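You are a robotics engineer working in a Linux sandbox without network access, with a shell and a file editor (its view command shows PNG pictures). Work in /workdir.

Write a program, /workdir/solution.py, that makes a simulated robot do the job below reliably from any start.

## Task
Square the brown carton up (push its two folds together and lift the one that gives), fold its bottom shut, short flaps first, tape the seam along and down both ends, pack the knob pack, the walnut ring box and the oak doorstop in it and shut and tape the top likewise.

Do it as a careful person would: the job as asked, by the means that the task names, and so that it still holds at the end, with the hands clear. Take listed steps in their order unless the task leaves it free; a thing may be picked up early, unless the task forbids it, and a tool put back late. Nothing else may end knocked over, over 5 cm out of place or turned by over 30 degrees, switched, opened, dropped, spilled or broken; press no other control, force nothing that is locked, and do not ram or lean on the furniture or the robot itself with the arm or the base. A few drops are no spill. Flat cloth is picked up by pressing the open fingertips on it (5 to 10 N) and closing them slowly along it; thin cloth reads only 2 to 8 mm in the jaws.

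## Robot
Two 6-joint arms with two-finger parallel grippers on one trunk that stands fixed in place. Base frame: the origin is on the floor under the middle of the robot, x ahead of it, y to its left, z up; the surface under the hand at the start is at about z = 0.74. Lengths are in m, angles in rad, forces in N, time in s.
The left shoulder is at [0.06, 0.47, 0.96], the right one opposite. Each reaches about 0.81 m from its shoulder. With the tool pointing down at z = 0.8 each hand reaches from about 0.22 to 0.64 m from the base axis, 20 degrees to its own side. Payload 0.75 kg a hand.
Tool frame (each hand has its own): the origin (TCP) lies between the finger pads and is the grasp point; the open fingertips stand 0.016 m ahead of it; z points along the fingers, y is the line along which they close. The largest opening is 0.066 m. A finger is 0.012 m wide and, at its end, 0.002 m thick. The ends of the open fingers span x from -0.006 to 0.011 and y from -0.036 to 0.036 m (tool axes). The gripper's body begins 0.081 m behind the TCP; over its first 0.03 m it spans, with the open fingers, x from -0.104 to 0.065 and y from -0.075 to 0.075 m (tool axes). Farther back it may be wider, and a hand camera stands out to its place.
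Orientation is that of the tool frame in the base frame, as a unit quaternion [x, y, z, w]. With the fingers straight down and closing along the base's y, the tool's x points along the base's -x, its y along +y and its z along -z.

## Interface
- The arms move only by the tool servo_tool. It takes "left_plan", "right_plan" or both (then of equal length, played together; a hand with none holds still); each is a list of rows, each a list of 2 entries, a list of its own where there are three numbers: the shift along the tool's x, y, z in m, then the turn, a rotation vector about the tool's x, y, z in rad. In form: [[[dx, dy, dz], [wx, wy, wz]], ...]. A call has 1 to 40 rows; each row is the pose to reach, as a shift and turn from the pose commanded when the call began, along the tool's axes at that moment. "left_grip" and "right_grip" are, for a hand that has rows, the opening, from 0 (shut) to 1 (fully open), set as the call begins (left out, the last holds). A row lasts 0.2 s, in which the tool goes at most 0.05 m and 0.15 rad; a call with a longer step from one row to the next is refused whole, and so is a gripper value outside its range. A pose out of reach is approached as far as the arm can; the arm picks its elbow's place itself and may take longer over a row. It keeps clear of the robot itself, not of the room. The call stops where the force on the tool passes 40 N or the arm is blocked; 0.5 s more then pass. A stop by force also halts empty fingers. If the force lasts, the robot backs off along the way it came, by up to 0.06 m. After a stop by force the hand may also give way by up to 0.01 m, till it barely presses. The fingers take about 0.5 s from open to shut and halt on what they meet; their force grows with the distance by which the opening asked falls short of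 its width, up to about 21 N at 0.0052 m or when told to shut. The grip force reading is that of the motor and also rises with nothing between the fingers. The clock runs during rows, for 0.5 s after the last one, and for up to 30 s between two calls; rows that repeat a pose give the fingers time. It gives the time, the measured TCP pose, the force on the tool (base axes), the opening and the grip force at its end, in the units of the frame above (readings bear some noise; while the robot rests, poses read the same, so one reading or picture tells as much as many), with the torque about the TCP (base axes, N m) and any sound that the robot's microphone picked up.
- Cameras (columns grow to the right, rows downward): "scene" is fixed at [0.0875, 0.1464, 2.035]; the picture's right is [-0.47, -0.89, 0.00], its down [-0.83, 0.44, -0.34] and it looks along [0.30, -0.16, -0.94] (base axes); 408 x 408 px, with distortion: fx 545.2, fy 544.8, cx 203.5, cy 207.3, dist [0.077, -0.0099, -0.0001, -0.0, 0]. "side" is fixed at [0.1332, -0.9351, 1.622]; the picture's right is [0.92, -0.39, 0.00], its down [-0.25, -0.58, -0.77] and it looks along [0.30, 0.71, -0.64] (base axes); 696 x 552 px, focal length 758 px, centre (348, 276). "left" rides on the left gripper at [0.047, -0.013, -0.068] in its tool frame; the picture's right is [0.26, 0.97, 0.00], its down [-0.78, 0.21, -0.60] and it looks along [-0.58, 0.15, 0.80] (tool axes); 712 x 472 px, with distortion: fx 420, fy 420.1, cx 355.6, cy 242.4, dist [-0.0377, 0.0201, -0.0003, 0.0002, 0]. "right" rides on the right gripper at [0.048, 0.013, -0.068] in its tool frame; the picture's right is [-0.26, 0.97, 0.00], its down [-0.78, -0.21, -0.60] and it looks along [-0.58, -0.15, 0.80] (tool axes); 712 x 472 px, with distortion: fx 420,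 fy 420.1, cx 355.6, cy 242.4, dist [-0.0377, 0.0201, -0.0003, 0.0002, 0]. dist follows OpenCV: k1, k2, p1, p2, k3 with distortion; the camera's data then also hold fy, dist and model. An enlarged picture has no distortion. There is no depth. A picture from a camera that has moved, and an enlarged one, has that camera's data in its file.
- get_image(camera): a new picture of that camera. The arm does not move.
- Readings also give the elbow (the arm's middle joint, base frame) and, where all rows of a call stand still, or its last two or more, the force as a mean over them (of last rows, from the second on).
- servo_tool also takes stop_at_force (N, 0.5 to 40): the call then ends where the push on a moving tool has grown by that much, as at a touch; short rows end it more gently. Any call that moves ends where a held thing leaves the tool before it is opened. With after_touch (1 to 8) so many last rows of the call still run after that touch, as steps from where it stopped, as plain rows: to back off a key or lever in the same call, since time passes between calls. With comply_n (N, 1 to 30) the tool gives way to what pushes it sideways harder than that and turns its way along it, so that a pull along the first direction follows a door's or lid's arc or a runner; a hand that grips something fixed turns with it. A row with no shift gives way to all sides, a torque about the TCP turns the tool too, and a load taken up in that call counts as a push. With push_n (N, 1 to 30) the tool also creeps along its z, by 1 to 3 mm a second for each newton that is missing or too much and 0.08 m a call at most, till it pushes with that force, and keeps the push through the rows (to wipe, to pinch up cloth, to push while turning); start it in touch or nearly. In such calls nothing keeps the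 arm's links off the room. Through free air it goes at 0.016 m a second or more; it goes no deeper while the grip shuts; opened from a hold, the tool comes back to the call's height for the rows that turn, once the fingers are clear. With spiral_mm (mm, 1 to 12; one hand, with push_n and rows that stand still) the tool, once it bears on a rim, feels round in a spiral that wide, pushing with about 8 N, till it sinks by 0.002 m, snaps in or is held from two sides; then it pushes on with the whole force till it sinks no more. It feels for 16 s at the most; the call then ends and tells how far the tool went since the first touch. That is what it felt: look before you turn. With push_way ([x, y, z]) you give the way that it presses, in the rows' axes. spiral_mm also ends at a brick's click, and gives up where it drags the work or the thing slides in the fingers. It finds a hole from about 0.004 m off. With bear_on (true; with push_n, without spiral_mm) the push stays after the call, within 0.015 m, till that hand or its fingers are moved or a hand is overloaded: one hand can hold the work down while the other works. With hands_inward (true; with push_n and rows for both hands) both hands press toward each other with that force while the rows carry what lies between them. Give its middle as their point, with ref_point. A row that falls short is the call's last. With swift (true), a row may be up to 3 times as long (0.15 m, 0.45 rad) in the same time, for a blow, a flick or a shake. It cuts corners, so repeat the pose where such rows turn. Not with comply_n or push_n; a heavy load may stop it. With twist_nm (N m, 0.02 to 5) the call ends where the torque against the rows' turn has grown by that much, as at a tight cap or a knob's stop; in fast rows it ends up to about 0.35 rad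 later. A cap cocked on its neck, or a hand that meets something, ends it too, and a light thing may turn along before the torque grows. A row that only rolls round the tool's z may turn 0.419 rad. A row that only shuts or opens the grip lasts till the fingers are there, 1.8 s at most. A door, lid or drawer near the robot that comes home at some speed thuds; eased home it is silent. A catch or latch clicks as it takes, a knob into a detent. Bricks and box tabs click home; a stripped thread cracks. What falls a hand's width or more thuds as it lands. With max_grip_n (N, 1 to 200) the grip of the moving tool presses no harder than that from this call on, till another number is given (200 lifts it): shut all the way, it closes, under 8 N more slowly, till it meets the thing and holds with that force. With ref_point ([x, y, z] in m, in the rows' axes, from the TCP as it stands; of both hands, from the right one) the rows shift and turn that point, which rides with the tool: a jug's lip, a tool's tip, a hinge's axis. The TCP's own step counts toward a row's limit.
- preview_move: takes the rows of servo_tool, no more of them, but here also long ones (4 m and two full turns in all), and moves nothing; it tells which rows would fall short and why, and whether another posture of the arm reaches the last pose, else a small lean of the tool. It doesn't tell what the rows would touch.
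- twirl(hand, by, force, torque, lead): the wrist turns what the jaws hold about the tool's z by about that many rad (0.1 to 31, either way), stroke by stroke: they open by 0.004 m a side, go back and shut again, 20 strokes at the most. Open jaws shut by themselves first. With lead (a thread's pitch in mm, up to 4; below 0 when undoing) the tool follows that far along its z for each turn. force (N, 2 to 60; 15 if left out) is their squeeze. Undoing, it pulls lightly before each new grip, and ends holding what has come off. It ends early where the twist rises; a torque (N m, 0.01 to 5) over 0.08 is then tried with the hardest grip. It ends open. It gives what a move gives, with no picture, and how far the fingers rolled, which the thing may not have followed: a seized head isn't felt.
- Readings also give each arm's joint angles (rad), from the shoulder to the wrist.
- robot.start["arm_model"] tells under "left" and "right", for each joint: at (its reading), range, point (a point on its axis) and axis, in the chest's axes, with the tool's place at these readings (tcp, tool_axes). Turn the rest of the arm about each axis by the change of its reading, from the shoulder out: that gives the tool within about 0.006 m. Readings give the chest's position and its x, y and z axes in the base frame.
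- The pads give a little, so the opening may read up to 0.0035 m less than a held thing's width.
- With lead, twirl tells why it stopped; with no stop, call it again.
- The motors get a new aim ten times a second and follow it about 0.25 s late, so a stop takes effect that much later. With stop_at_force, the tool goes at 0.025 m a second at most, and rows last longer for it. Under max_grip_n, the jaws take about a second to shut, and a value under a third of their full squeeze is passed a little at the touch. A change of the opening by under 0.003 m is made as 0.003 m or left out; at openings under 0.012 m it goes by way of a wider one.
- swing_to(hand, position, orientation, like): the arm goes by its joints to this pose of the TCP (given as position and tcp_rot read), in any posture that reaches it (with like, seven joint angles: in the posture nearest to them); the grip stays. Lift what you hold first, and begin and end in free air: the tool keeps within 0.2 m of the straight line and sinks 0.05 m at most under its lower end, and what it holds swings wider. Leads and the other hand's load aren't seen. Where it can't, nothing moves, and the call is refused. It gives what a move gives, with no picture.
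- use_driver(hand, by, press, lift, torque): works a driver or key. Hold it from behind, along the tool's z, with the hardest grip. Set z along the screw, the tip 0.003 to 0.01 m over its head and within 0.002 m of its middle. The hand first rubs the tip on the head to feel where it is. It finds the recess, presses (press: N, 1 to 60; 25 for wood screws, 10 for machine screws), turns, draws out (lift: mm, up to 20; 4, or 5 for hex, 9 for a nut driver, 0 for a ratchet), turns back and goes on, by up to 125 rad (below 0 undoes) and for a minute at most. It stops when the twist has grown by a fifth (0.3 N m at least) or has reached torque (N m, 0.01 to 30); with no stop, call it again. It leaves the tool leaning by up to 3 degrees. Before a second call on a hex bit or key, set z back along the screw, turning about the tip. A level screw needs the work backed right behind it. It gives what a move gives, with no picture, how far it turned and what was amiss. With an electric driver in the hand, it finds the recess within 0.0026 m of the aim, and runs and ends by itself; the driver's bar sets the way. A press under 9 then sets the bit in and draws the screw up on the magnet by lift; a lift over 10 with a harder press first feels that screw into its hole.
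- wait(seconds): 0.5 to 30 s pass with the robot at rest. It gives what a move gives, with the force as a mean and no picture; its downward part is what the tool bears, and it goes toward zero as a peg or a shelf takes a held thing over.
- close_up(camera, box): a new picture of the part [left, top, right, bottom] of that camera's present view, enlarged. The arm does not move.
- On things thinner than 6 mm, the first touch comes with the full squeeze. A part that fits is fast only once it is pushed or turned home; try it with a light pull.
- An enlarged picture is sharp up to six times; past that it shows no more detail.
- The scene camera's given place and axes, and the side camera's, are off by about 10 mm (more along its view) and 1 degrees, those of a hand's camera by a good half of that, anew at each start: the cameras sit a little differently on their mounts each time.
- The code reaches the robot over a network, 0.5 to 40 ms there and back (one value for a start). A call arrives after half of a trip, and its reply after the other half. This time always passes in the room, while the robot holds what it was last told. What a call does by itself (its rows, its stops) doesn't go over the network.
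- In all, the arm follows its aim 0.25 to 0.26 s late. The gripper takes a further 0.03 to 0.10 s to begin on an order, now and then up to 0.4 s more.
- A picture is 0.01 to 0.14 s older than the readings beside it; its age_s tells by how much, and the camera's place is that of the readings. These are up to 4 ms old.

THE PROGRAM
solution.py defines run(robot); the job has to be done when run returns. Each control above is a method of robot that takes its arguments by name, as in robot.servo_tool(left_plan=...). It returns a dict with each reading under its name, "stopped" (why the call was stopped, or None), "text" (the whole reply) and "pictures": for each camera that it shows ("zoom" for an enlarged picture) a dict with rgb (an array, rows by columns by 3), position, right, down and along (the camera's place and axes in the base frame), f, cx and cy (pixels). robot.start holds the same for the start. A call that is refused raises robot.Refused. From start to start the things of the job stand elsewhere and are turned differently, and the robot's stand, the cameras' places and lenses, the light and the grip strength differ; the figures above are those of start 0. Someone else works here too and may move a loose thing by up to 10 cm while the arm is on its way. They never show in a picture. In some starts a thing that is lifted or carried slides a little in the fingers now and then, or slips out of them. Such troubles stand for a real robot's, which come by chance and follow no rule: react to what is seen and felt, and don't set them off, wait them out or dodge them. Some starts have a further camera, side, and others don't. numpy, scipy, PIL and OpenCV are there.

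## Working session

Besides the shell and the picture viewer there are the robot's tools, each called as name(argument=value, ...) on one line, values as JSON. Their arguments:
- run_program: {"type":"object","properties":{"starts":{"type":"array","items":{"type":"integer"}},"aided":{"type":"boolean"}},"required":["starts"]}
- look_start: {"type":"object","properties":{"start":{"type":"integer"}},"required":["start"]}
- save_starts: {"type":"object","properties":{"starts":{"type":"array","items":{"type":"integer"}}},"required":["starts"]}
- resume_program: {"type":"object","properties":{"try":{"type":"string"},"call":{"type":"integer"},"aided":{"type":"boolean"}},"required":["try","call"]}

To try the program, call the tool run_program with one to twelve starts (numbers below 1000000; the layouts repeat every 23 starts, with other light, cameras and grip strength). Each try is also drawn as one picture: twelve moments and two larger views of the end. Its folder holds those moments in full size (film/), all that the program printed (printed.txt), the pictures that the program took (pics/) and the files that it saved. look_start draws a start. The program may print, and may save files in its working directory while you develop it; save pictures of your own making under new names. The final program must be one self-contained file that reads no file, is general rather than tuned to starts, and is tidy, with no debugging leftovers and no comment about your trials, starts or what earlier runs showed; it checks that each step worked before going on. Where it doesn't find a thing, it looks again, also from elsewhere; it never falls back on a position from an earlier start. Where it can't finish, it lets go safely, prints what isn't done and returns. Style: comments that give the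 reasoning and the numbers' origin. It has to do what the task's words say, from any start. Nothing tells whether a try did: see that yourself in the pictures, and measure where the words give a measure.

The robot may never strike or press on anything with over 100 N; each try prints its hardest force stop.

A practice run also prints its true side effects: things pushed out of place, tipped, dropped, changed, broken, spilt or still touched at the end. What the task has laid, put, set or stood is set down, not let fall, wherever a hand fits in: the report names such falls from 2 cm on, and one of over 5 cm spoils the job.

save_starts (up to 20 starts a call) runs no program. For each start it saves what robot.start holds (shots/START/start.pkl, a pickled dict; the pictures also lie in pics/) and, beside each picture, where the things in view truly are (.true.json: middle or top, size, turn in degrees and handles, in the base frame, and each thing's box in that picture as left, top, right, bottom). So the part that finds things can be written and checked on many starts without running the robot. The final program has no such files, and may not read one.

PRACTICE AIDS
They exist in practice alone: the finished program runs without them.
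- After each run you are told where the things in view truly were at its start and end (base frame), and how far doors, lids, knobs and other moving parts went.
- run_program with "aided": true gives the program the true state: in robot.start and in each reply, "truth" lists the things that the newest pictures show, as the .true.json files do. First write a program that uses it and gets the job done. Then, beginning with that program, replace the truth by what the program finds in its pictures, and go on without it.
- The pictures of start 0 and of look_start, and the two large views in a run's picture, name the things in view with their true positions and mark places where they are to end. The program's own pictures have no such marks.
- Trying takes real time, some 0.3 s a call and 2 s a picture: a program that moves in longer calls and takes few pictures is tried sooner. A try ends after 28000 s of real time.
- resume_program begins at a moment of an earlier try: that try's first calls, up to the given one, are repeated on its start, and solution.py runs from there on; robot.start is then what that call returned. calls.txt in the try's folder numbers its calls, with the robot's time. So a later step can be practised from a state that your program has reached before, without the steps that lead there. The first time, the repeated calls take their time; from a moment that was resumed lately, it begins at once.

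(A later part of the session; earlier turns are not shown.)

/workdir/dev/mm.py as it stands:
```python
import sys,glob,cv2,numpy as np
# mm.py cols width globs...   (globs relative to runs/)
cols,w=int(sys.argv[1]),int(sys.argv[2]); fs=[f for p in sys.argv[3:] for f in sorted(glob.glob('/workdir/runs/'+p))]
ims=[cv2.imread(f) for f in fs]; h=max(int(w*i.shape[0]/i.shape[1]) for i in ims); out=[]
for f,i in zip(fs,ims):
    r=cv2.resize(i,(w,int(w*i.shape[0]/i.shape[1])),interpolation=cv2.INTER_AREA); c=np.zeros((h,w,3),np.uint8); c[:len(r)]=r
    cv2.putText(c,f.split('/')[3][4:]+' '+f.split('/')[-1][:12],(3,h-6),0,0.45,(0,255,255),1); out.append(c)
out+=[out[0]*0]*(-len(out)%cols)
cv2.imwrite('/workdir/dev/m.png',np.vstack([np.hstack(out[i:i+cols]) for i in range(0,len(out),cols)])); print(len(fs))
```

```bash
cd /workdir; sed -n '/^68[0-9] /p;/^69[0-4] /p' runs/100_start48/trace.txt | cut -c1-200; cat runs/100_start48/printed.txt | tail -30 | cut -c1-400; python3 dev/mm.py 3 520 '100_start48/shot_69*' '100_start48/see_696*' '100_start48/see_708*' '100_start48/see_711*' '100_start48/shot_71*'
```

```text
680 servo settle<take_gun r [380 -478 761] c[1 2 2] F[1 0 1] w50
681 servo catch_up<settle r [375 -478 759] c[3 2 3] F[2 0 1] w50
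682 servo take_gun<shut r [375 -478 759] c[2 1 3] F[0 0 3] w22
683 servo settle<take_gun r [401 -468 860] c[9 2 13] F[-1 0 -6] w22 [gun [432 -444 844] 17 t33]
684 servo catch_up<settle r [409 -467 871] c[8 1 13] F[0 1 -6] w22 [gun [437 -444 851] 17 t37]
685 servo take_gun<shut r [408 -467 871] c[9 1 12] F[-2 1 -6] w22
686 servo take_gun<shut r [408 -453 1005] c[-2 2 14] F[6 0 -4] w22 [gun [425 -434 969] 18 t61]
687 servo swing<swing_gun r [443 -362 1026] c[1 0 11] F[-7 -3 -6] w22 [gun [440 -338 988] 50 t69]
688 servo swing<swing_gun r [448 -346 1021] c[0 -1 17] F[5 3 -4] w22 [gun [418 -329 983] 104 t68]
689 servo swing<swing_gun r [439 -335 1021] c[0 0 16] F[3 3 -3] w22 [gun [398 -343 985] 152 t66]
690 servo swing<swing_gun r [428 -335 1022] c[-6 3 12] F[-1 -2 -1] w0 [gun [394 -548 768] 150 t177]
691 close zoom<shot
692 wait let_go<_dlg
693 servo let_go<_dlg l [347 -34 975] c[3 1 17] F[-1 1 -3] w66 [carton [323 -92 790] 142 t90] [pack [402 -78 763] -130 t0] [box [380 -8 763] 52 t0] [doorstop [313 -8 764] -125 t0]
694 servo swing<park l [321 457 1135] c[3 -3 -2] F[4 1 2] w66 r [238 -678 1055] c[-1 -5 5] F[2 -2 2] w0
5
```

View /workdir/dev/m.png

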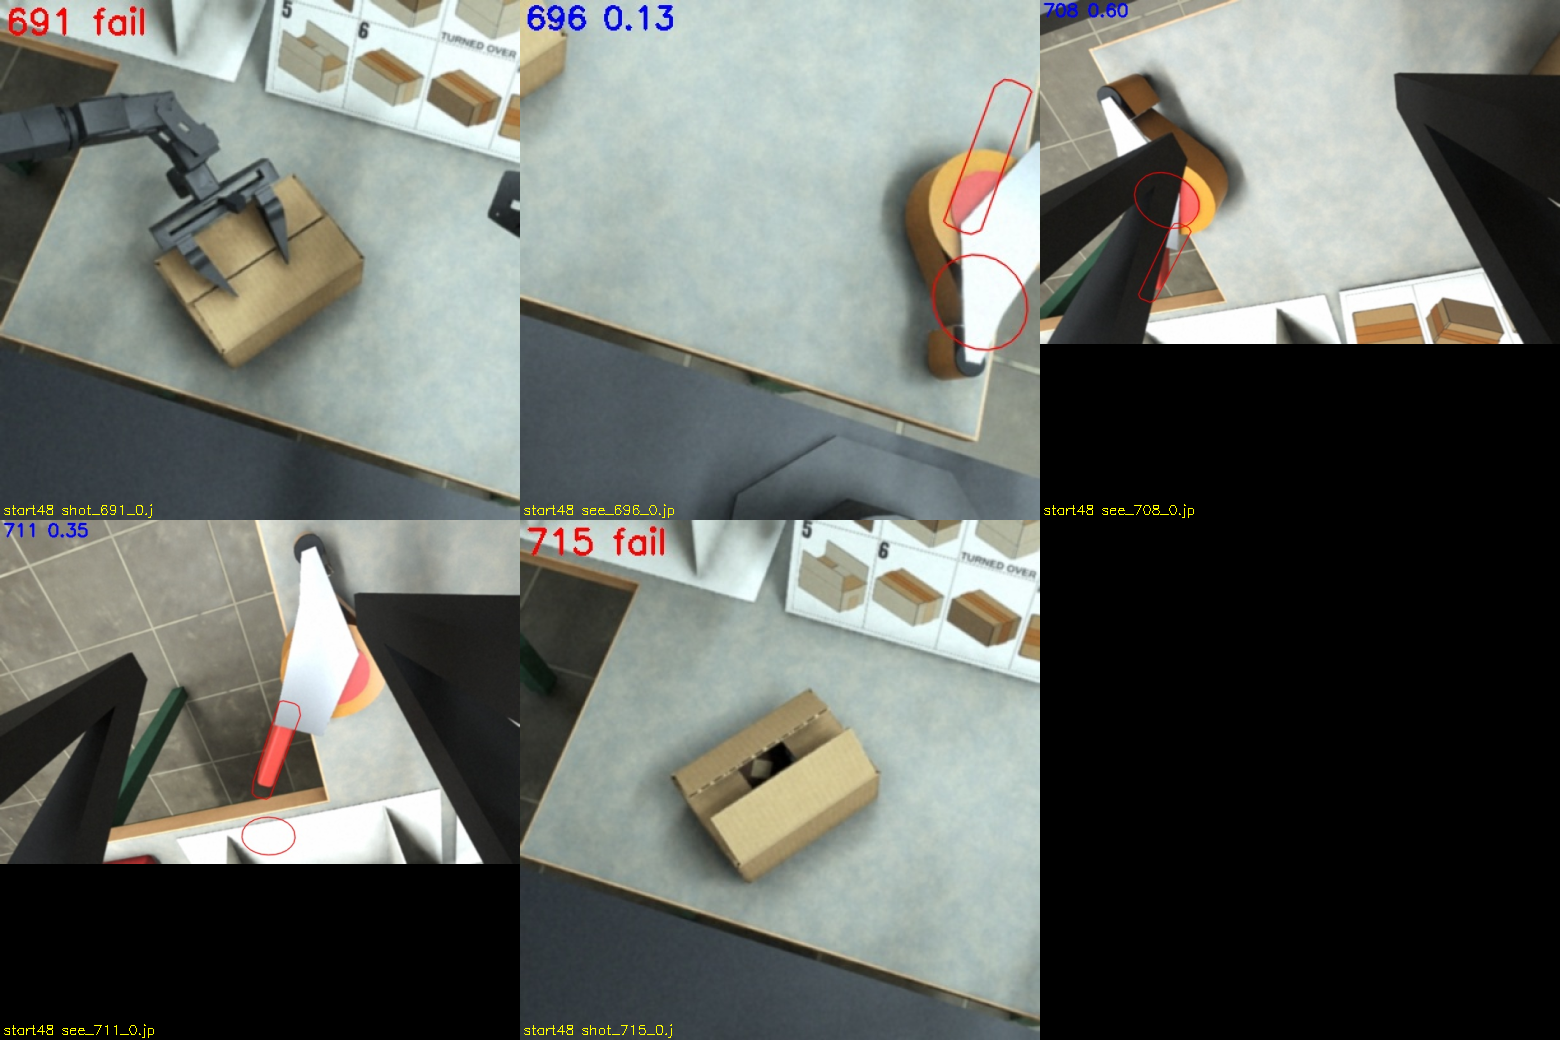

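```bash
cd /workdir; grep -h "PLAY" runs/09[0-9]*/log.txt runs/100*/log.txt | grep -v "stopped in" | cut -d' ' -f2- | cut -c1-170 | sed 's/[0-9]\.[0-9]*/N/g' | sort | uniq -c | sort -rn | head -20; grep -n "out of reach" -r dev/*.py | grep -v "lib.py\|src_" | head
```

```text
      3 PLAY row 1 (row 1: the arm can't take that pose from this posture; short by N m and N rad)
      1 PLAY row 2 (row 2: the arm can't take that pose from this posture; short by N m and N rad)
      1 PLAY row 1 (row 1: the arm would meet the robot's body; short by N m and N rad)
dev/base.py:53:                if 'out of reach' in key: print('  REACH',key[:5],str(r[key])[:150]); s.cmd[key.split()[0]]=s.pose(key.split()[0])
dev/e1.py:6:            trouble = reply["stopped"] or next((reply[key] for key in reply if "out of reach" in key), None)
dev/e1.py:9:                if reply["stopped"] or any(key.startswith(arm.name) and "out of reach" in key for key in reply):
dev/e1.py:14:            trouble = reply["stopped"] or next((reply[key] for key in reply if "out of reach" in key), None)
dev/e1.py:17:                if reply["stopped"] or any(key.startswith(arm.name) and "out of reach" in key for key in reply):
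```

```bash
cd /workdir; grep -E "roll|hold seat" runs/100_start52/log.txt | grep -E -B1 -A3 "roll -122" | cut -c1-130 | head -60; grep -E -A3 "roll -122" runs/100_start{49,50,51,53}/log.txt | cut -d/ -f2- | cut -c5-12,21-130 | grep -v "^$" | head -50
```

```text
401 roll -90 16 15 true [-88 0 14] own [-85 0 15] tw -1 sw -0 C 367 -31 -36 fl 0 lead 0 13 29 d1
403 roll -122 5 76 true [-121 6 6] own [-120 5 10] tw -1 sw 0 C 367 -31 -36 fl 0 lead -2 4 25 d0
412 hold seat [ 0 -1 -2  1  0  0] 0.59 ['0.064', '0.022']
415 roll -118 -10 76 true [-116 4 -15] own [-114 5 -8] tw -2 sw -1 C 368 -33 -36 fl 0 lead 1 6 21 d0
417 roll -111 -10 76 true [-108 -2 -40] own [-97 5 -20] tw -7 sw -3 C 371 -37 -36 fl 0 lead 1 6 21 d8
--
751 roll -90 16 15 true [-89 -2 12] own [-85 0 13] tw -1 sw -1 C 366 -43 -35 fl 0 lead 2 14 28 d3
752 roll -122 5 66 true [-121 6 6] own [-119 7 9] tw -1 sw -0 C 366 -43 -35 fl 0 lead 2 14 28 d0
761 hold seat [-2  0  0 -2  1  6] 0.73 ['0.064', '0.022']
765 roll -118 -10 66 true [-112 5 2] own [-121 3 -10] tw 5 sw 1 C 366 -43 -35 fl 0 lead -4 4 14 d0
767 roll -111 -10 66 true [-110 5 4] own [-119 1 -9] tw 5 sw 1 C 369 -46 -36 fl 0 lead -4 4 14 d0
--
1095 roll -90 16 15 true [-102 -2 12] own [-98 0 14] tw -1 sw -1 C 358 -29 -35 fl 1 lead 28 12 6 d1
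1097 roll -122 5 66 true [-130 4 5] own [-126 6 11] tw -2 sw -0 C 358 -29 -35 fl 1 lead 29 6 -6 d0
1104 hold seat [-1 -1  1  1  1  2] 0.73 ['0.064', '0.022']
1107 roll -118 -10 66 true [-123 7 -15] own [-122 4 -11] tw -1 sw 1 C 358 -29 -35 fl 1 lead 33 5 1 d0
1109 roll -111 -10 66 true [-114 4 -34] own [-100 0 -13] tw -7 sw 2 C 360 -32 -36 fl 1 lead 33 6 1 d10
--
1261 roll -90 16 15 true [-101 -2 14] own [-95 0 15] tw -1 sw -0 C 361 -29 -35 fl 2 lead 27 14 6 d1
1263 roll -122 5 66 true [-129 3 8] own [-126 5 12] tw -1 sw -1 C 361 -29 -35 fl 2 lead 31 6 -4 d0
1272 hold seat [-2 -1  0  2  1  2] 0.67 ['0.064', '0.022']
1275 roll -118 -10 66 true [-122 6 -17] own [-122 3 -13] tw -1 sw 1 C 361 -30 -35 fl 1 lead 32 6 0 d0
1277 roll -111 -10 66 true [-114 6 -38] own [-99 3 -14] tw -8 sw 2 C 363 -31 -35 fl 1 lead 32 6 0 d9
start49/403 roll -122 5 76 true [-115 8 6] own [-116 7 9] tw -1 sw -0 C 362 -31 -34 fl 0 lead 0 13 27 d0
start49/410 hold seat [ 0  0 -3  1  0 -1] 0.70 ['0.065', '0.022']
start49/411 see carton [364 -38] [-34   6  78  90  72  72] 0.93 0.54 | ([0.324, -0.089], -34.0)
start49/414 roll -118 -10 76 true [-113 3 -21] own [-112 0 -13] tw -3 sw -0 C 361 -34 -34 fl 0 lead -1 5 26 d0
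start49/791 roll -122 5 66 true [-131 1 6] own [-126 0 9] tw -2 sw 0 C 366 -41 -36 fl 0 lead -4 8 22 d0
start49/797 hold seat [-4 -1 -5 -1  1  2] 0.66 ['0.065', '0.022']
start49/798 see carton [362 -40] [-36  -1  71  90  76  62] 0.79 0.56 | ([0.327, -0.095], 144.0)
start49/800 roll -118 -10 66 true [-118 0 -7] own [-121 -2 -9] tw 1 sw -0 C 366 -41 -36 fl 0 lead 2 8 17 d0
start50/423 roll -122 5 76 true [-114 12 7] own [-113 0 10] tw -1 sw 2 C 366 -28 -34 fl 0 lead 3 13 28 d0
start50/430 hold seat [-2 -1  4  0  0  1] 0.86 ['0.065', '0.022']
start50/431 see carton [366 -35] [-34   3  90  68  58  53] 0.96 0.59 | ([0.327, -0.085], -34.0)
start50/433 roll -118 -10 76 true [-116 4 -13] own [-114 -2 -9] tw -1 sw 1 C 364 -30 -34 fl 0 lead -1 7 19 d0
start50/785 roll -122 5 66 true [-121 11 7] own [-118 -3 10] tw -0 sw 3 C 360 -41 -35 fl 0 lead 2 12 25 d0
start50/793 hold seat [-3  0  2 -3 -1 -2] 0.76 ['0.065', '0.022']
start50/794 see carton [356 -44] [-35  -2  90  63 131  55] 0.93 0.60 | ([0.322, -0.096], 145.0)
start50/796 roll -118 -10 66 true [-121 1 -16] own [-118 -2 -10] tw -1 sw 1 C 360 -41 -35 fl 0 lead -1 7 16 d0
start51/420 roll -122 5 76 true [-117 3 7] own [-117 1 11] tw -0 sw 0 C 362 -30 -34 fl 0 lead 1 10 27 d0
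start51/426 hold seat [-2 -1  0  0  0  2] 0.83 ['0.065', '0.022']
start51/427 see carton [362 -33] [-34   3  90  63  90  67] 0.94 0.52 | ([0.324, -0.087], -34.0)
start51/429 roll -118 -10 76 true [-111 3 -8] own [-116 1 -9] tw 2 sw 1 C 361 -31 -34 fl 0 lead 1 6 18 d0
start51/777 roll -122 5 66 true [-122 4 7] own [-122 3 11] tw -1 sw -0 C 365 -43 -35 fl 0 lead 1 12 28 d0
start51/786 hold seat [-1 -1  1  1  0  1] 0.69 ['0.065', '0.022']
start51/787 see carton [361 -41] [-35  -3  90  68  90  66] 0.96 0.53 | ([0.327, -0.099], 145.0)
start51/789 roll -118 -10 66 true [-122 5 -14] own [-122 2 -9] tw -0 sw 1 C 365 -44 -35 fl 0 lead 1 8 17 d0
start53/415 roll -122 5 76 true [-124 -1 9] own [-125 5 11] tw -1 sw -1 C 359 -40 -36 fl 1 lead -3 5 24 d0
start53/424 hold seat [-1  1 -5  0  0  0] 0.65 ['0.065', '0.022']
start53/425 see carton [361 -41] [-36   1  76  93  72  90] 0.84 0.58 | ([0.321, -0.1], -36.0)
start53/429 roll -118 -10 76 true [-115 1 -16] own [-119 3 -12] tw -1 sw -1 C 360 -46 -36 fl 1 lead -1 5 32 d0
start53/814 roll -122 5 66 true [-123 -1 6] own [-121 4 8] tw -1 sw -1 C 363 -42 -35 fl 0 lead 1 13 26 d0
start53/821 hold seat [-3  1 -7  1  0  1] 0.59 ['0.065', '0.022']
start53/822 see carton [361 -38] [-35  -1  78  92  71  90] 0.89 0.60 | ([0.325, -0.097], 145.0)
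start53/824 roll -118 -10 66 true [-118 2 -13] own [-122 3 -10] tw -1 sw -1 C 363 -42 -35 fl 0 lead 2 9 18 d0
```

```bash
cd /workdir; grep -nE "STOP|FAIL" runs/100_start45/log.txt | cut -c1-130 | head; n=$(grep -E "STOP" runs/100_start45/log.txt | head -1 | cut -d' ' -f1); awk -v n=$n '$1>=n-14 && $1<=n+1' runs/100_start45/trace.txt | cut -c1-190; awk -v n=$n '$1>=n-14 && $1<=n+1' runs/100_start45/log.txt | cut -c1-150
```

```text
87:301 STOP stopped in row 2 (left hand): the force on the tool passed its limit at 44 N (the readings are from after the 
89:301 FAIL shut>fold_long_flaps>fold_along>catch_up : stopped in row 2 (left hand): the force on the tool passed its limit at 44 
144:469 FAIL shut>check_tape : the tape does not run all along the seam and down both ends
262:802 STOP stopped in row 5 (left hand): the force on the tool passed its limit at 48 N (the readings are from after the 
264:802 FAIL shut>fold_short_flaps>fold_along : stopped in row 5 (left hand): the force on the tool passed its limit at 48 N (the 
272:837 STOP stopped in row 4 (right hand): the force on the tool passed its limit at 46 N (the readings are from after the
274:837 FAIL shut>fold_short_flaps>fold_along : stopped in row 4 (right hand): the force on the tool passed its limit at 46 N (the
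282:867 FAIL shut>fold_short_flaps>fold_along : the flaps jam
291:899 STOP stopped in row 5 (left hand): the force on the tool passed its limit at 47 N (the readings are from after the 
293:899 FAIL shut>fold_short_flaps>fold_along : stopped in row 5 (left hand): the force on the tool passed its limit at 47 N (the 
287 servo fold_along<fold_long_flaps l [419 43 903] c[-27 -27 15] F[6 7 0] w66 r [343 -54 924] c[7 9 9] F[-8 -14 5] w0 [carton [338 -76 861] -34 t94]
288 servo press<fold_long_flaps r [346 -50 910] c[3 3 -4] F[-7 -10 15] w0
289 servo settle<fold_long_flaps l [416 44 938] c[-9 -11 26] F[3 2 -2] w66
290 servo catch_up<settle l [413 39 953] c[-14 -13 24] F[2 2 -2] w66
291 servo catch_up<settle l [412 37 957] c[-18 -14 20] F[9 -2 0] w66
292 servo catch_up<settle l [410 39 954] c[-19 -16 19] F[10 0 1] w66
293 servo fold_along<fold_long_flaps l [352 -14 954] c[2 -1 11] F[2 -3 1] w66 r [348 -45 910] c[2 0 -3] F[-4 -4 9] w0
294 servo catch_up<fold_along l [382 8 953] c[5 -2 7] F[-8 5 2] w66
295 servo catch_up<fold_along l [384 5 952] c[10 3 4] F[-9 5 5] w66
296 servo catch_up<fold_along l [384 5 952] c[15 8 0] F[-7 2 7] w66
297 servo catch_up<fold_along l [384 5 953] c[17 12 -4] F[0 -4 11] w66
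298 servo fold_along<fold_long_flaps l [378 -6 947] c[16 12 -14] F[-8 1 15] w66 r [350 -42 913] c[-1 -3 -5] F[-1 0 8] w0
299 servo catch_up<fold_along l [380 -2 934] c[14 11 -12] F[-1 -5 13] w66 [carton [354 -51 854] -34 t92]
300 servo fold_along<fold_long_flaps l [380 -3 934] c[12 8 -31] F[-3 5 29] w66 r [350 -45 905] c[-1 -1 2] F[1 -1 6] w0
301 servo catch_up<fold_along l [381 -3 935] c[3 -1 -44] F[-1 1 2] w66
302 close zoom<shot
287 70 : 338 -76 861 -34 94 W 87.0 bb5 fb53 lb89 rb89 bt14 | l -22 -20 4 w66 | r -1 1 0 w0
288 one : 339 -73 854 -34 90 W 87.0 bb4 fb83 lb89 rb89 bt4 | l -21 -20 4 w66 | r -1 0 -1 w0
297 20 : 343 -67 854 -34 90 W 87.4 bb14 fb77 lb89 rb89 bt6 ft-5 | l 5 5 -4 w66 | r -5 -6 -3 w0
299 45 : 354 -51 854 -34 92 W 87.2 bb45 fb61 lb89 rb89 bt20 | l -1 -1 1 w66 | r -5 -6 3 w0
301 STOP stopped in row 2 (left hand): the force on the tool passed its limit at 44 N (the readings are from after the 
301 PLAY stopped in row 2 (left hand): the force on the tool passed its limit at 44 N (the readings are from after the stop); the commanded
301 FAIL shut>fold_long_flaps>fold_along>catch_up : stopped in row 2 (left hand): the force on the tool passed its limit at 44 N (the readings are fro
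```

```bash
cd /workdir; cat src/h_flip.py; cat src/d_things.py
```

```text
# ---------------------------------------------------------------------------- standing and turning

# The long flaps' creases over the table: bottom up the carton stands on its top flaps, upright on its shut bottom.
RIM_BOTTOM_UP, RIM_UPRIGHT = FLAP + WALL, WALL + 0.004


class Turner(Squarer):
    """Stands the tube up, turns it on the table and turns it over."""

    def expect(self, pose, rim, short=0.0, long=0.0):
        """Takes it that the carton now stands at a pose, with its upper flaps at these angles."""
        self.rim, self.flaps = rim, (short, short, long, long)
        self.carton = Thing("carton", partial(standing_shape, rim), 180, (*pose[:2, 3], yaw_of(pose), 0, *self.flaps),
                            [3, 5, 5, 8, 8])
        self.carton.seen = self.carton.known = True

    def find_standing(self):
        self.park()
        self.carton.state[4:] = self.flaps
        self.find(self.carton)

    def tube(self):
        """The middle of the lying tube, with x toward its top."""
        return self.carton.facing(-90) @ shift(HALF_WIDTH * cos(self.carton.state[3]), 0, 0.068) @ turn_z(90)

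    def push_out(self):
        """Pushes the tube away by the edge of its upper flap, with two fingers, which also lines it up."""
        def hand(x, up=0.0, yaw=0.0):
            return shift(*place(self.tube(), (x - 0.121, 0, 0.051 + up))) @ turn_z(yaw) @ DOWN

        self.find(self.carton)
        if self.tube()[0, 3] > TUBE_X - 0.008 and abs(yaw_of(self.tube())) < 12:
            return
        arm = self.left if self.tube()[1, 3] > 0 else self.right
        self.close_in(self.carton, lambda: {arm: [hand(-0.025, 0.09), hand(-0.02)]}, grip=1.0)
        self.settle({arm: hand(-0.02, yaw=yaw_of(self.tube()))}, within=0.004)
        end = shift(max(TUBE_X - self.tube()[0, 3], 0.015)) @ hand(0)
        self.settle({arm: [hand(0, yaw=yaw_of(self.tube())), end]}, within=0.004, step=0.012)
        self.move({arm: [shift(-0.02) @ end, shift(-0.03, 0, 0.08) @ end]})
        self.carton.state[0] += end[0, 3] - hand(0)[0, 3]
        self.park()
        self.find(self.carton)
        if self.tube()[0, 3] < TUBE_X - 0.012:
            raise Failed("the tube lies too near the robot's stand")

    def flap_pinches(self, tube, back=0.0, splay=0.0):
        """The hands on the two short bottom flaps, which they may bend out a little to stay within reach.

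        They slope by 28 degrees: less would meet the robot's stand at first, more would be out of reach in the end.
        """
        return {arm: tube @ shift(-WALL / 2, arm.side * 0.096) @ turn_z(-arm.side * splay)
                @ shift(-0.024 - back, 0, -0.0035) @ turn_y(-62) @ DOWN for arm in self.arms}

    def stand_up(self):
        """Takes the lying tube by its short bottom flaps and stands it on its top flaps."""
        def carried(angle, lift=0.025):
            """The tube on its way, with its lowest edge `lift` over the table."""
            pose = blend(self.tube(), on_table(*WORK), angle / 90)
            pose[2, 3] = TABLE + 0.114 * sin(angle) + 0.068 * cos(angle) + lift
            return pose @ turn_y(angle)

        def plan():
            self.push_out()
            poses = [self.flap_pinches(shift(z=z) @ self.tube(), 0.06) for z in (0.11, 0.03)]
            return together(poses + [self.flap_pinches(carried(a), splay=a / 6) for a in (0, 30, 60, 90)])

        self.close_in(self.carton, plan, grip=0.6)
        self.settle(self.flap_pinches(shift(z=0.025) @ self.tube(), 0.055), within=0.003)
        self.settle(self.flap_pinches(self.tube()), step=0.015, within=0.004)
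        self.grip(self.arms, 0)
        if not all(0.0005 < arm.width < 0.008 for arm in self.arms):
            raise Failed("the flaps are not between the fingers")
        self.debug("pinched")
        self.move(together([self.flap_pinches(carried(a), splay=a / 6) for a in range(0, 91, 5)]))
        self.debug("carried")
        self.learn(self.arms)
        self.move(together([self.flap_pinches(carried(90, -0.002), splay=splay) for splay in (15, 0)]), step=0.006)
        self.grip(self.arms, 0.033)
        self.move({arm: shift(0, arm.side * 0.005, 0.06) @ arm.goal @ turn_y(-28) for arm in self.arms})
        self.expect(on_table(*WORK, -90), RIM_BOTTOM_UP)
        self.find_standing()

    def in_place(self, target, slack, lengthwise=1.0):
        off = inv(target) @ self.carton.facing(yaw_of(target))
        return np.hypot(off[0, 3] / lengthwise, off[1, 3]) < 0.008 * slack and abs(yaw_of(off)) < 4 * slack

    def turn_path(self, target):
        start = self.carton.facing((self.carton.state[2] + 135) % 180 - 135)
        return [start] + interpolate({0: start}, {0: [target]}, 0.015, 0.08)[0]

    def swept(self, target):
        return [place(pose, self.carton.shape(0)[0]) for pose in self.turn_path(target)[1:]]

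    def turn_by_flap(self, target, slack=1.0):
        """Pinches a long flap and slides the carton to a pose; with the right hand and upright, where that reaches."""
        def pinches(way, up=0.0):
            (_, side, tilt), path = way, self.turn_path(target)
            lean = self.carton.state[7 if side * cos(yaw_of(path[0]) - self.carton.state[2]) < 0 else 6]
            return [pose @ shift(0, side * (HALF_WIDTH - 0.03 * sin(lean)), self.rim + 0.028 + up) @ turn_y(tilt) @ DOWN
                    for pose in path]

        def plan(way):
            return {way[0]: [pinches(way, 0.075)[0], *pinches(way), pinches(way, 0.075)[-1]]}

        free = [arm for arm in (self.right, self.left) if not arm.load]
        ways = [(arm, side, tilt) for tilt in (0, -20, 20) for side in (-1, 1) for arm in free]
        for _ in range(4):
            self.find_standing()
            if self.in_place(target, slack):
                return
            if len(free) == 2:
                self.make_room(self.swept(target))
            arm, *_ = way = self.in_reach(plan, ways)
            self.close_in(self.carton, partial(plan, way), grip=0.6)
            self.settle({arm: pinches(way, 0.05)[0]}, within=0.003)
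            self.settle({arm: pinches(way)[0]}, step=0.015, within=0.003)
            self.grip([arm], 0)
            self.settle({arm: pinches(way)}, step=0.015, turn=0.08, within=0.003)
            self.grip([arm], 0.033)
            self.rise([arm], 0.075)
            self.carton.state[:3] = *target[:2, 3], yaw_of(target)
            slack = max(slack, 1.5)
        raise Failed("the carton does not turn")

    def turn_by_walls(self, target):
        """Slides the carton between the open left hand and the shut right one: three points that fix its yaw.

        The right hand keeps coming from the right, since its wrist would go straight if it turned along.
        The left one reaches farther if it tilts along its wall and both take the carton nearer to its end.
        """
        def hands(pose, tilt, gap=0.0, up=0.0):
            left, right = (pose @ shift(-0.001 * tilt, arm.side * (0.075 + gap), self.rim - 0.032 + up) for arm in self.arms)
            return {self.left: left @ turn_y(-tilt) @ self.left.leaning(40, 90),
                    self.right: shift(*right[:3, 3]) @ turn_z(10) @ self.right.leaning(40, 90)}

        def plan(tilt):
            path = self.turn_path(target)
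            return together([hands(path[0], tilt, 0.02, 0.09)] + [hands(pose, tilt) for pose in path])

        for slack in (1.0, 1.5, 1.5, 2.0):
            self.find_standing()
            if self.in_place(target, slack, lengthwise=2.0):     # the fingers slip along the walls
                return
            self.make_room(self.swept(target))
            tilt = self.in_reach(plan, (0, 10, 20, 30, 40))
            self.close_in(self.carton, partial(plan, tilt), grip={self.left: 1.0, self.right: 0.0})
            path = self.turn_path(target)
            self.settle(hands(path[0], tilt, 0.016), within=0.003)
            self.move(hands(path[0], tilt, -0.009), step=0.008)
            self.move(together([hands(pose, tilt, -0.009) for pose in path]), step=0.01)
            self.move(together([hands(path[-1], tilt, 0.02), hands(path[-1], tilt, 0.05, 0.11)]))
            self.carton.state[:3] = *target[:2, 3], yaw_of(target)
        raise Failed("the carton does not turn")

    def turn_over(self):
        """Clamps the carton between the ends of both hands' pads, near its centre of mass, and rolls the wrists."""
        def hands(height, angle=0.0, gap=0.0):
            middle = self.carton.facing(0) @ shift(z=height) @ turn_y(90 - angle)
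            return {arm: middle @ shift(0, arm.side * (0.069 + gap)) @ arm.leaning(90, -90) @ shift(x=-0.0035)
                    for arm in self.arms}

        def rolled(angle):
            return hands(0.014 + 0.099 * sin(angle) + max(0.088 * cos(angle), -0.074 * cos(angle)), angle, -0.015)

        def plan():
            self.turn_by_walls(on_table(*WORK))
            self.make_room(STANDING_ROOM)
            return together([hands(0.21, gap=0.045), hands(0.088)] + [rolled(a) for a in range(0, 181, 30)])

        self.close_in(self.carton, plan, grip=0.35)
        self.settle(hands(0.12, gap=0.022), within=0.004)
        self.settle(hands(0.090, gap=0.012))
        self.move(hands(0.090, gap=-0.015), step=0.006)
        self.debug("clamped")
        self.move(together([rolled(angle) for angle in range(0, 181, 5)]), step=0.015, turn=0.1)
        self.debug("rolled")
        self.move(hands(0.076, 180, -0.015), step=0.005)
        self.move(together([hands(0.085, 180, 0.03), hands(0.24, 180, 0.1)]), step=0.015)
        self.expect(self.carton.facing(0), RIM_UPRIGHT)
        self.find_standing()


# ------------------------------------------------------------------------------------------ things

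# The carton, measured in pictures: half its length and width to the middle of the board, and so on.
HALF_LENGTH, HALF_WIDTH, WALL, FLAP, BOARD = 0.097, 0.067, 0.096, 0.066, 0.0035
HALF_FLAT = 0.1613


def card(view):
    return np.minimum(view.warm, 0.6) / 0.35


def reddish(view):
    return np.clip(view.red - 0.08, 0, 0.45) / 0.3


def crimson(view):
    """The gun's hub and handle are red rather than orange: 0.2 where they glare, up to 0.9; tape and card are below 0."""
    return np.clip(2 * view.red - view.warm, 0, 0.35) / 0.25


def white_or_blue(view):
    return np.clip(view.light, -0.1, 0.25) / 0.35 + np.clip(-view.warm, 0, 0.6) / 0.4


class Thing:
    """Something on the table. Its state is x, y and yaw, followed by whatever else its shape takes."""

    def __init__(self, name, shape, period, state=(0.44, -0.02, 0.0), spread=(), field=card, marks=None, area=(0.22, 0.3)):
        self.name, self.period, self.field = name, period, field
        self.shape = shape if callable(shape) else partial(list, shape)
        self.marks = partial(list, marks) if marks else self.shape      # the parts that its field shows
        self.state, self.spread = np.array(state, float), np.r_[0.02, 0.02, 10.0, spread]
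        self.home, self.area = state[:2], area      # where to search: a centre and its extent
        self.size = 2 * norm(np.vstack(self.shape(*state[3:]))[:, :2], axis=1).max()
        self.seen = False       # it is on the table, at its state
        self.known = False      # it has been there, at least

    @property
    def pose(self):
        return on_table(*self.state[:3])

    @property
    def top(self):
        return np.vstack(self.solids())[:, 2].max()

    def facing(self, yaw):
        """Of the poses in which it looks the same, the one nearest to a yaw."""
        return on_table(*self.state[:2], yaw + wrap(self.state[2] - yaw, self.period))

    def solids(self, state=None):
        state = self.state if state is None else state
        return [place(on_table(*state[:3]), solid) for solid in self.shape(*state[3:])]

    def outline(self, state):
        return [place(on_table(*state[:3]), solid) for solid in self.marks(*state[3:])]


class Item(Thing):
    """A thing to pack. It is taken across its y; `off_centre` is how far along its x a grip is still safe."""

    def __init__(self, name, solid, period, off_centre, field=card):
        super().__init__(name, [solid], period, field=field)
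        self.width, self.height, self.off_centre = np.ptp(solid[:, 1]), solid[:, 2].max(), off_centre
        self.opening = min(self.width + 0.02, FULL_OPEN)

    def grip(self, turn, along, tilt, lean=0):
        """A hand's pose in the item's frame, with the fingertips at least 7 mm below its top."""
        tips = shift(along, 0, self.height - (0.013 if lean else 0.010))
        return turn_z(turn) @ tips @ turn_x(lean) @ turn_y(-tilt) @ DOWN @ shift(x=-0.0035)


def make_items():
    """In the order of packing. The doorstop's +x is its tall end."""
    wedge = np.vstack([block((-55,), (-19, 19), (0, 4)), block((35, 50), (-19, 19), (34,)),
                       block((55,), (-19, 19), (0, 28))])
    return [Item("knob pack", block((-47.5, 47.5), (-25, 25), (0, 32)), 180, 0.033, white_or_blue),
            Item("oak doorstop", wedge, 360, 0.040),
            Item("walnut ring box", block((-27, 27), (-27, 27), (0, 38)), 90, 0.012)]


def cylinder(x, y, radius, zs):
    return np.array([(x + radius * cos(a), y + radius * sin(a), z) for a in range(0, 360, 15) for z in zs]) / 1000


# The tape gun as it lies, its nose toward +x: roll and handle; hub and handle as they show; the middle of the roller.
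GUN_SHAPE = [cylinder(38, 9, 54, (3, 53)),
             np.vstack([block((-152, -22), (-28.5, -6), (17, 39)), block((-152, -22), (-23.5, -11), (12, 44))])]
GUN_MARKS = [cylinder(39, 9, 37, (52, 55)),
             np.vstack([block((-152, -20), (-29.5, -5), (17, 39)), block((-152, -20), (-24.5, -10), (12, 44))])]
ROLLER = np.array([0.141, -0.050, 0.029])

# Flat, the carton's x runs from the fold that stays down to the one that gives; +y is its top.
FLAT_SHAPE = [block((-161.3, 161.3), (-48, 48), (0, 9)), block((-157.6, 157.6), (-114, 114), (0, 9))]


def lying_shape(angle):
    """The carton lying on a long wall, with its short walls at an angle to that; the origin is under that wall."""
    base = block((-98.5, 98.5), (-114, 114), (0,))
    return [np.vstack([base, base + (0.134 * cos(angle), 0, 0.134 * sin(angle) + BOARD)])]


def standing_shape(rim, shear, *flaps):
    """The standing carton, with x along the seam. An upper flap stands upright at 0 degrees and is shut at 90."""
    # The boards do not meet at the corners, the flaps still less than the walls. The short flaps fold a board lower.
    low = rim - BOARD
    solids = [np.vstack([block((-95, 95), (-68.5, 68.5), (1000 * rim,)), block((-93, 93), (-68.5, 68.5), (0,)),
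                         block((-98.5, 98.5), (-65, 65), (1000 * low,)), block((-98.5, 98.5), (-63, 63), (0,))])]
    creases = [(0, HALF_LENGTH, low, 63), (180, HALF_LENGTH, low, 63), (90, HALF_WIDTH, rim, 93), (270, HALF_WIDTH, rim, 93)]
    for (turn, out, height, half), angle in zip(creases, flaps):
        solids.append(place(turn_z(turn) @ shift(out, 0, height) @ turn_y(-angle),
                            block((-1.7, 1.7), (-half, half), (0, 1000 * FLAP))))
    return [solid @ np.array([[1, 0, 0], [sin(shear), cos(shear), 0], [0, 0, 1]]) for solid in solids]


class Plan:
    """The table seen from above as a grid of 4 mm cells, for telling what is in the way."""

    CELL, ORIGIN, SHAPE = 0.004, np.array([0.1, -0.7]), (300, 175)

    @classmethod
    def points(cls):
        rows, columns = np.indices(cls.SHAPE)
        return np.dstack([cls.ORIGIN + cls.CELL * np.dstack([columns, rows]), np.full(cls.SHAPE, TABLE)])

    @classmethod
    def covered(cls, solids, below=0.045, margin=0.0):
        """The cells under those parts of convex solids that are lower than `below` over the table."""
        cells = np.zeros(cls.SHAPE, np.uint8)
        for solid in solids:
            low, high = solid[solid[:, 2] < TABLE + below], solid[solid[:, 2] >= TABLE + below, None]
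            if len(low):
                cuts = low + (high - low) * (TABLE + below - low[:, 2:]) / (high[..., 2:] - low[:, 2:])
                outline = (np.vstack([low, *cuts])[:, :2] - cls.ORIGIN) / cls.CELL
                cv2.fillConvexPoly(cells, cv2.convexHull(np.int32(outline * 16)), 1, shift=4)
        return cv2.distanceTransform(1 - cells, cv2.DIST_L2, 3) <= margin / cls.CELL if margin else cells > 0
```

```bash
cd /workdir; awk '$1>=274 && $1<=287' runs/100_start45/trace.txt | cut -c1-190; awk '$1>=274 && $1<=287' runs/100_start45/log.txt | cut -c1-150; echo; for d in runs/100_*; do echo $d $(grep -E "^[0-9]+ (70|one) :" $d/log.txt | grep -E "\| l" | awk '{for(i=1;i<=NF;i++) if($i=="l"){printf "%s:%s,%s ", $2,$(i+1),$(i+2)}}'); done
```

```text
274 servo catch_up<settle r [323 -96 931] c[0 5 8] F[-3 -6 -1] w2
275 servo grip<turn_by_flap r [323 -96 931] c[0 5 8] F[0 1 1] w33
276 servo rise<turn_by_flap r [325 -92 995] c[-2 2 19] F[-1 0 -3] w33
277 servo swing<park r [193 -576 1027] c[-3 -1 1] F[3 -1 1] w33
278 close zoom<close_view
279 servo swing<approach l [432 74 987] c[-1 -4 12] F[-6 4 -1] w66 r [281 -138 994] c[2 2 10] F[-2 -2 -1] w0
280 close zoom<close_view
281 servo settle<fold_long_flaps l [408 36 910] c[-1 -3 8] F[2 -1 2] w66 r [299 -108 958] c[6 3 9] F[-2 -4 -1] w0
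282 servo catch_up<settle r [302 -107 956] c[6 3 10] F[-3 -3 0] w0
283 servo settle<fold_long_flaps l [399 23 909] c[-2 -4 9] F[2 -1 1] w66 r [312 -93 956] c[5 2 10] F[-3 -5 -1] w0
284 servo fold_along<fold_long_flaps l [403 28 905] c[-15 -16 14] F[6 5 0] w66 r [324 -79 949] c[7 6 12] F[-8 -10 1] w0 [carton [323 -91 861] -36 t93]
285 servo fold_along<fold_long_flaps l [416 39 903] c[-26 -26 15] F[4 10 0] w66 r [331 -71 932] c[9 10 13] F[-9 -15 4] w0 [carton [333 -81 867] -34 t96]
286 servo catch_up<fold_along r [337 -63 940] c[7 9 12] F[-9 -15 3] w0
287 servo fold_along<fold_long_flaps l [419 43 903] c[-27 -27 15] F[6 7 0] w66 r [343 -54 924] c[7 9 9] F[-8 -14 5] w0 [carton [338 -76 861] -34 t94]
278 see carton [363 -42] [-36   3  71  74   3  -4] 0.93 1.00 | ([0.317, -0.096], -36.0)
280 see carton [363 -42] [-36   4  59  64   3  -4] 0.92 1.00 | ([0.317, -0.096], -36.0)
284 20 : 323 -91 861 -36 93 W 87.0 fb14 lb89 rb89 | l -5 -5 2 w66 | r 1 1 3 w0
286 45 : 336 -78 870 -34 98 W 87.0 bb5 fb17 lb89 rb89 bt6 | l -22 -20 4 w66 | r -2 -1 -1 w0
287 70 : 338 -76 861 -34 94 W 87.0 bb5 fb53 lb89 rb89 bt14 | l -22 -20 4 w66 | r -1 1 0 w0

runs/100_start28 70:0,5 70:-6,-6 one:-6,-6 70:-2,0 70:-1,0 one:2,2 70:-2,1
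runs/100_start32 70:4,5 70:-7,-6 one:-7,-6 70:3,2 70:-1,-2 one:1,-2 70:0,3
runs/100_start38 70:2,6 70:-8,-5 one:-7,-4 70:-1,0 70:-2,-3 one:-1,-2 70:-1,1
runs/100_start42 70:0,5 70:-2,-4 one:-2,-4 70:6,-1 70:-1,0 one:1,2 70:-3,2
runs/100_start43 70:-2,1 70:-6,-5 one:-6,-5 70:0,2 70:-3,-2 one:-2,-2 70:1,2
runs/100_start45 70:2,2 70:-22,-20 one:-21,-20 70:4,5 one:1,3 70:7,6 70:7,6 one:7,6 70:-1,1
runs/100_start48 70:0,6 70:-5,-3 one:-7,-4 70:-1,1 70:1,-2 one:1,-1 70:3,1
runs/100_start49 70:5,2 70:-3,-5 one:-3,-4 70:-1,0 70:-2,-3 one:-1,-2 70:1,2
runs/100_start50 70:1,5 70:-8,-9 one:-8,-9 70:-2,-1 70:-1,0 one:1,1 70:4,1
runs/100_start51 70:-3,13 70:-6,-6 one:-6,-6 70:0,1 70:-1,-3 one:-1,-3 70:0,2
runs/100_start52 70:0,7 70:-9,-8 one:-8,-8 70:0,1 70:-1,-2 one:-1,-2 70:3,-1 70:6,6 one:6,6 70:0,-1 70:9,3 one:8,2 70:0,0 70:9,4 one:8,4 70:1,0
runs/100_start53 70:1,6 70:-1,-2 one:-2,-1 70:2,-1 70:1,0 one:3,2 70:2,0
```

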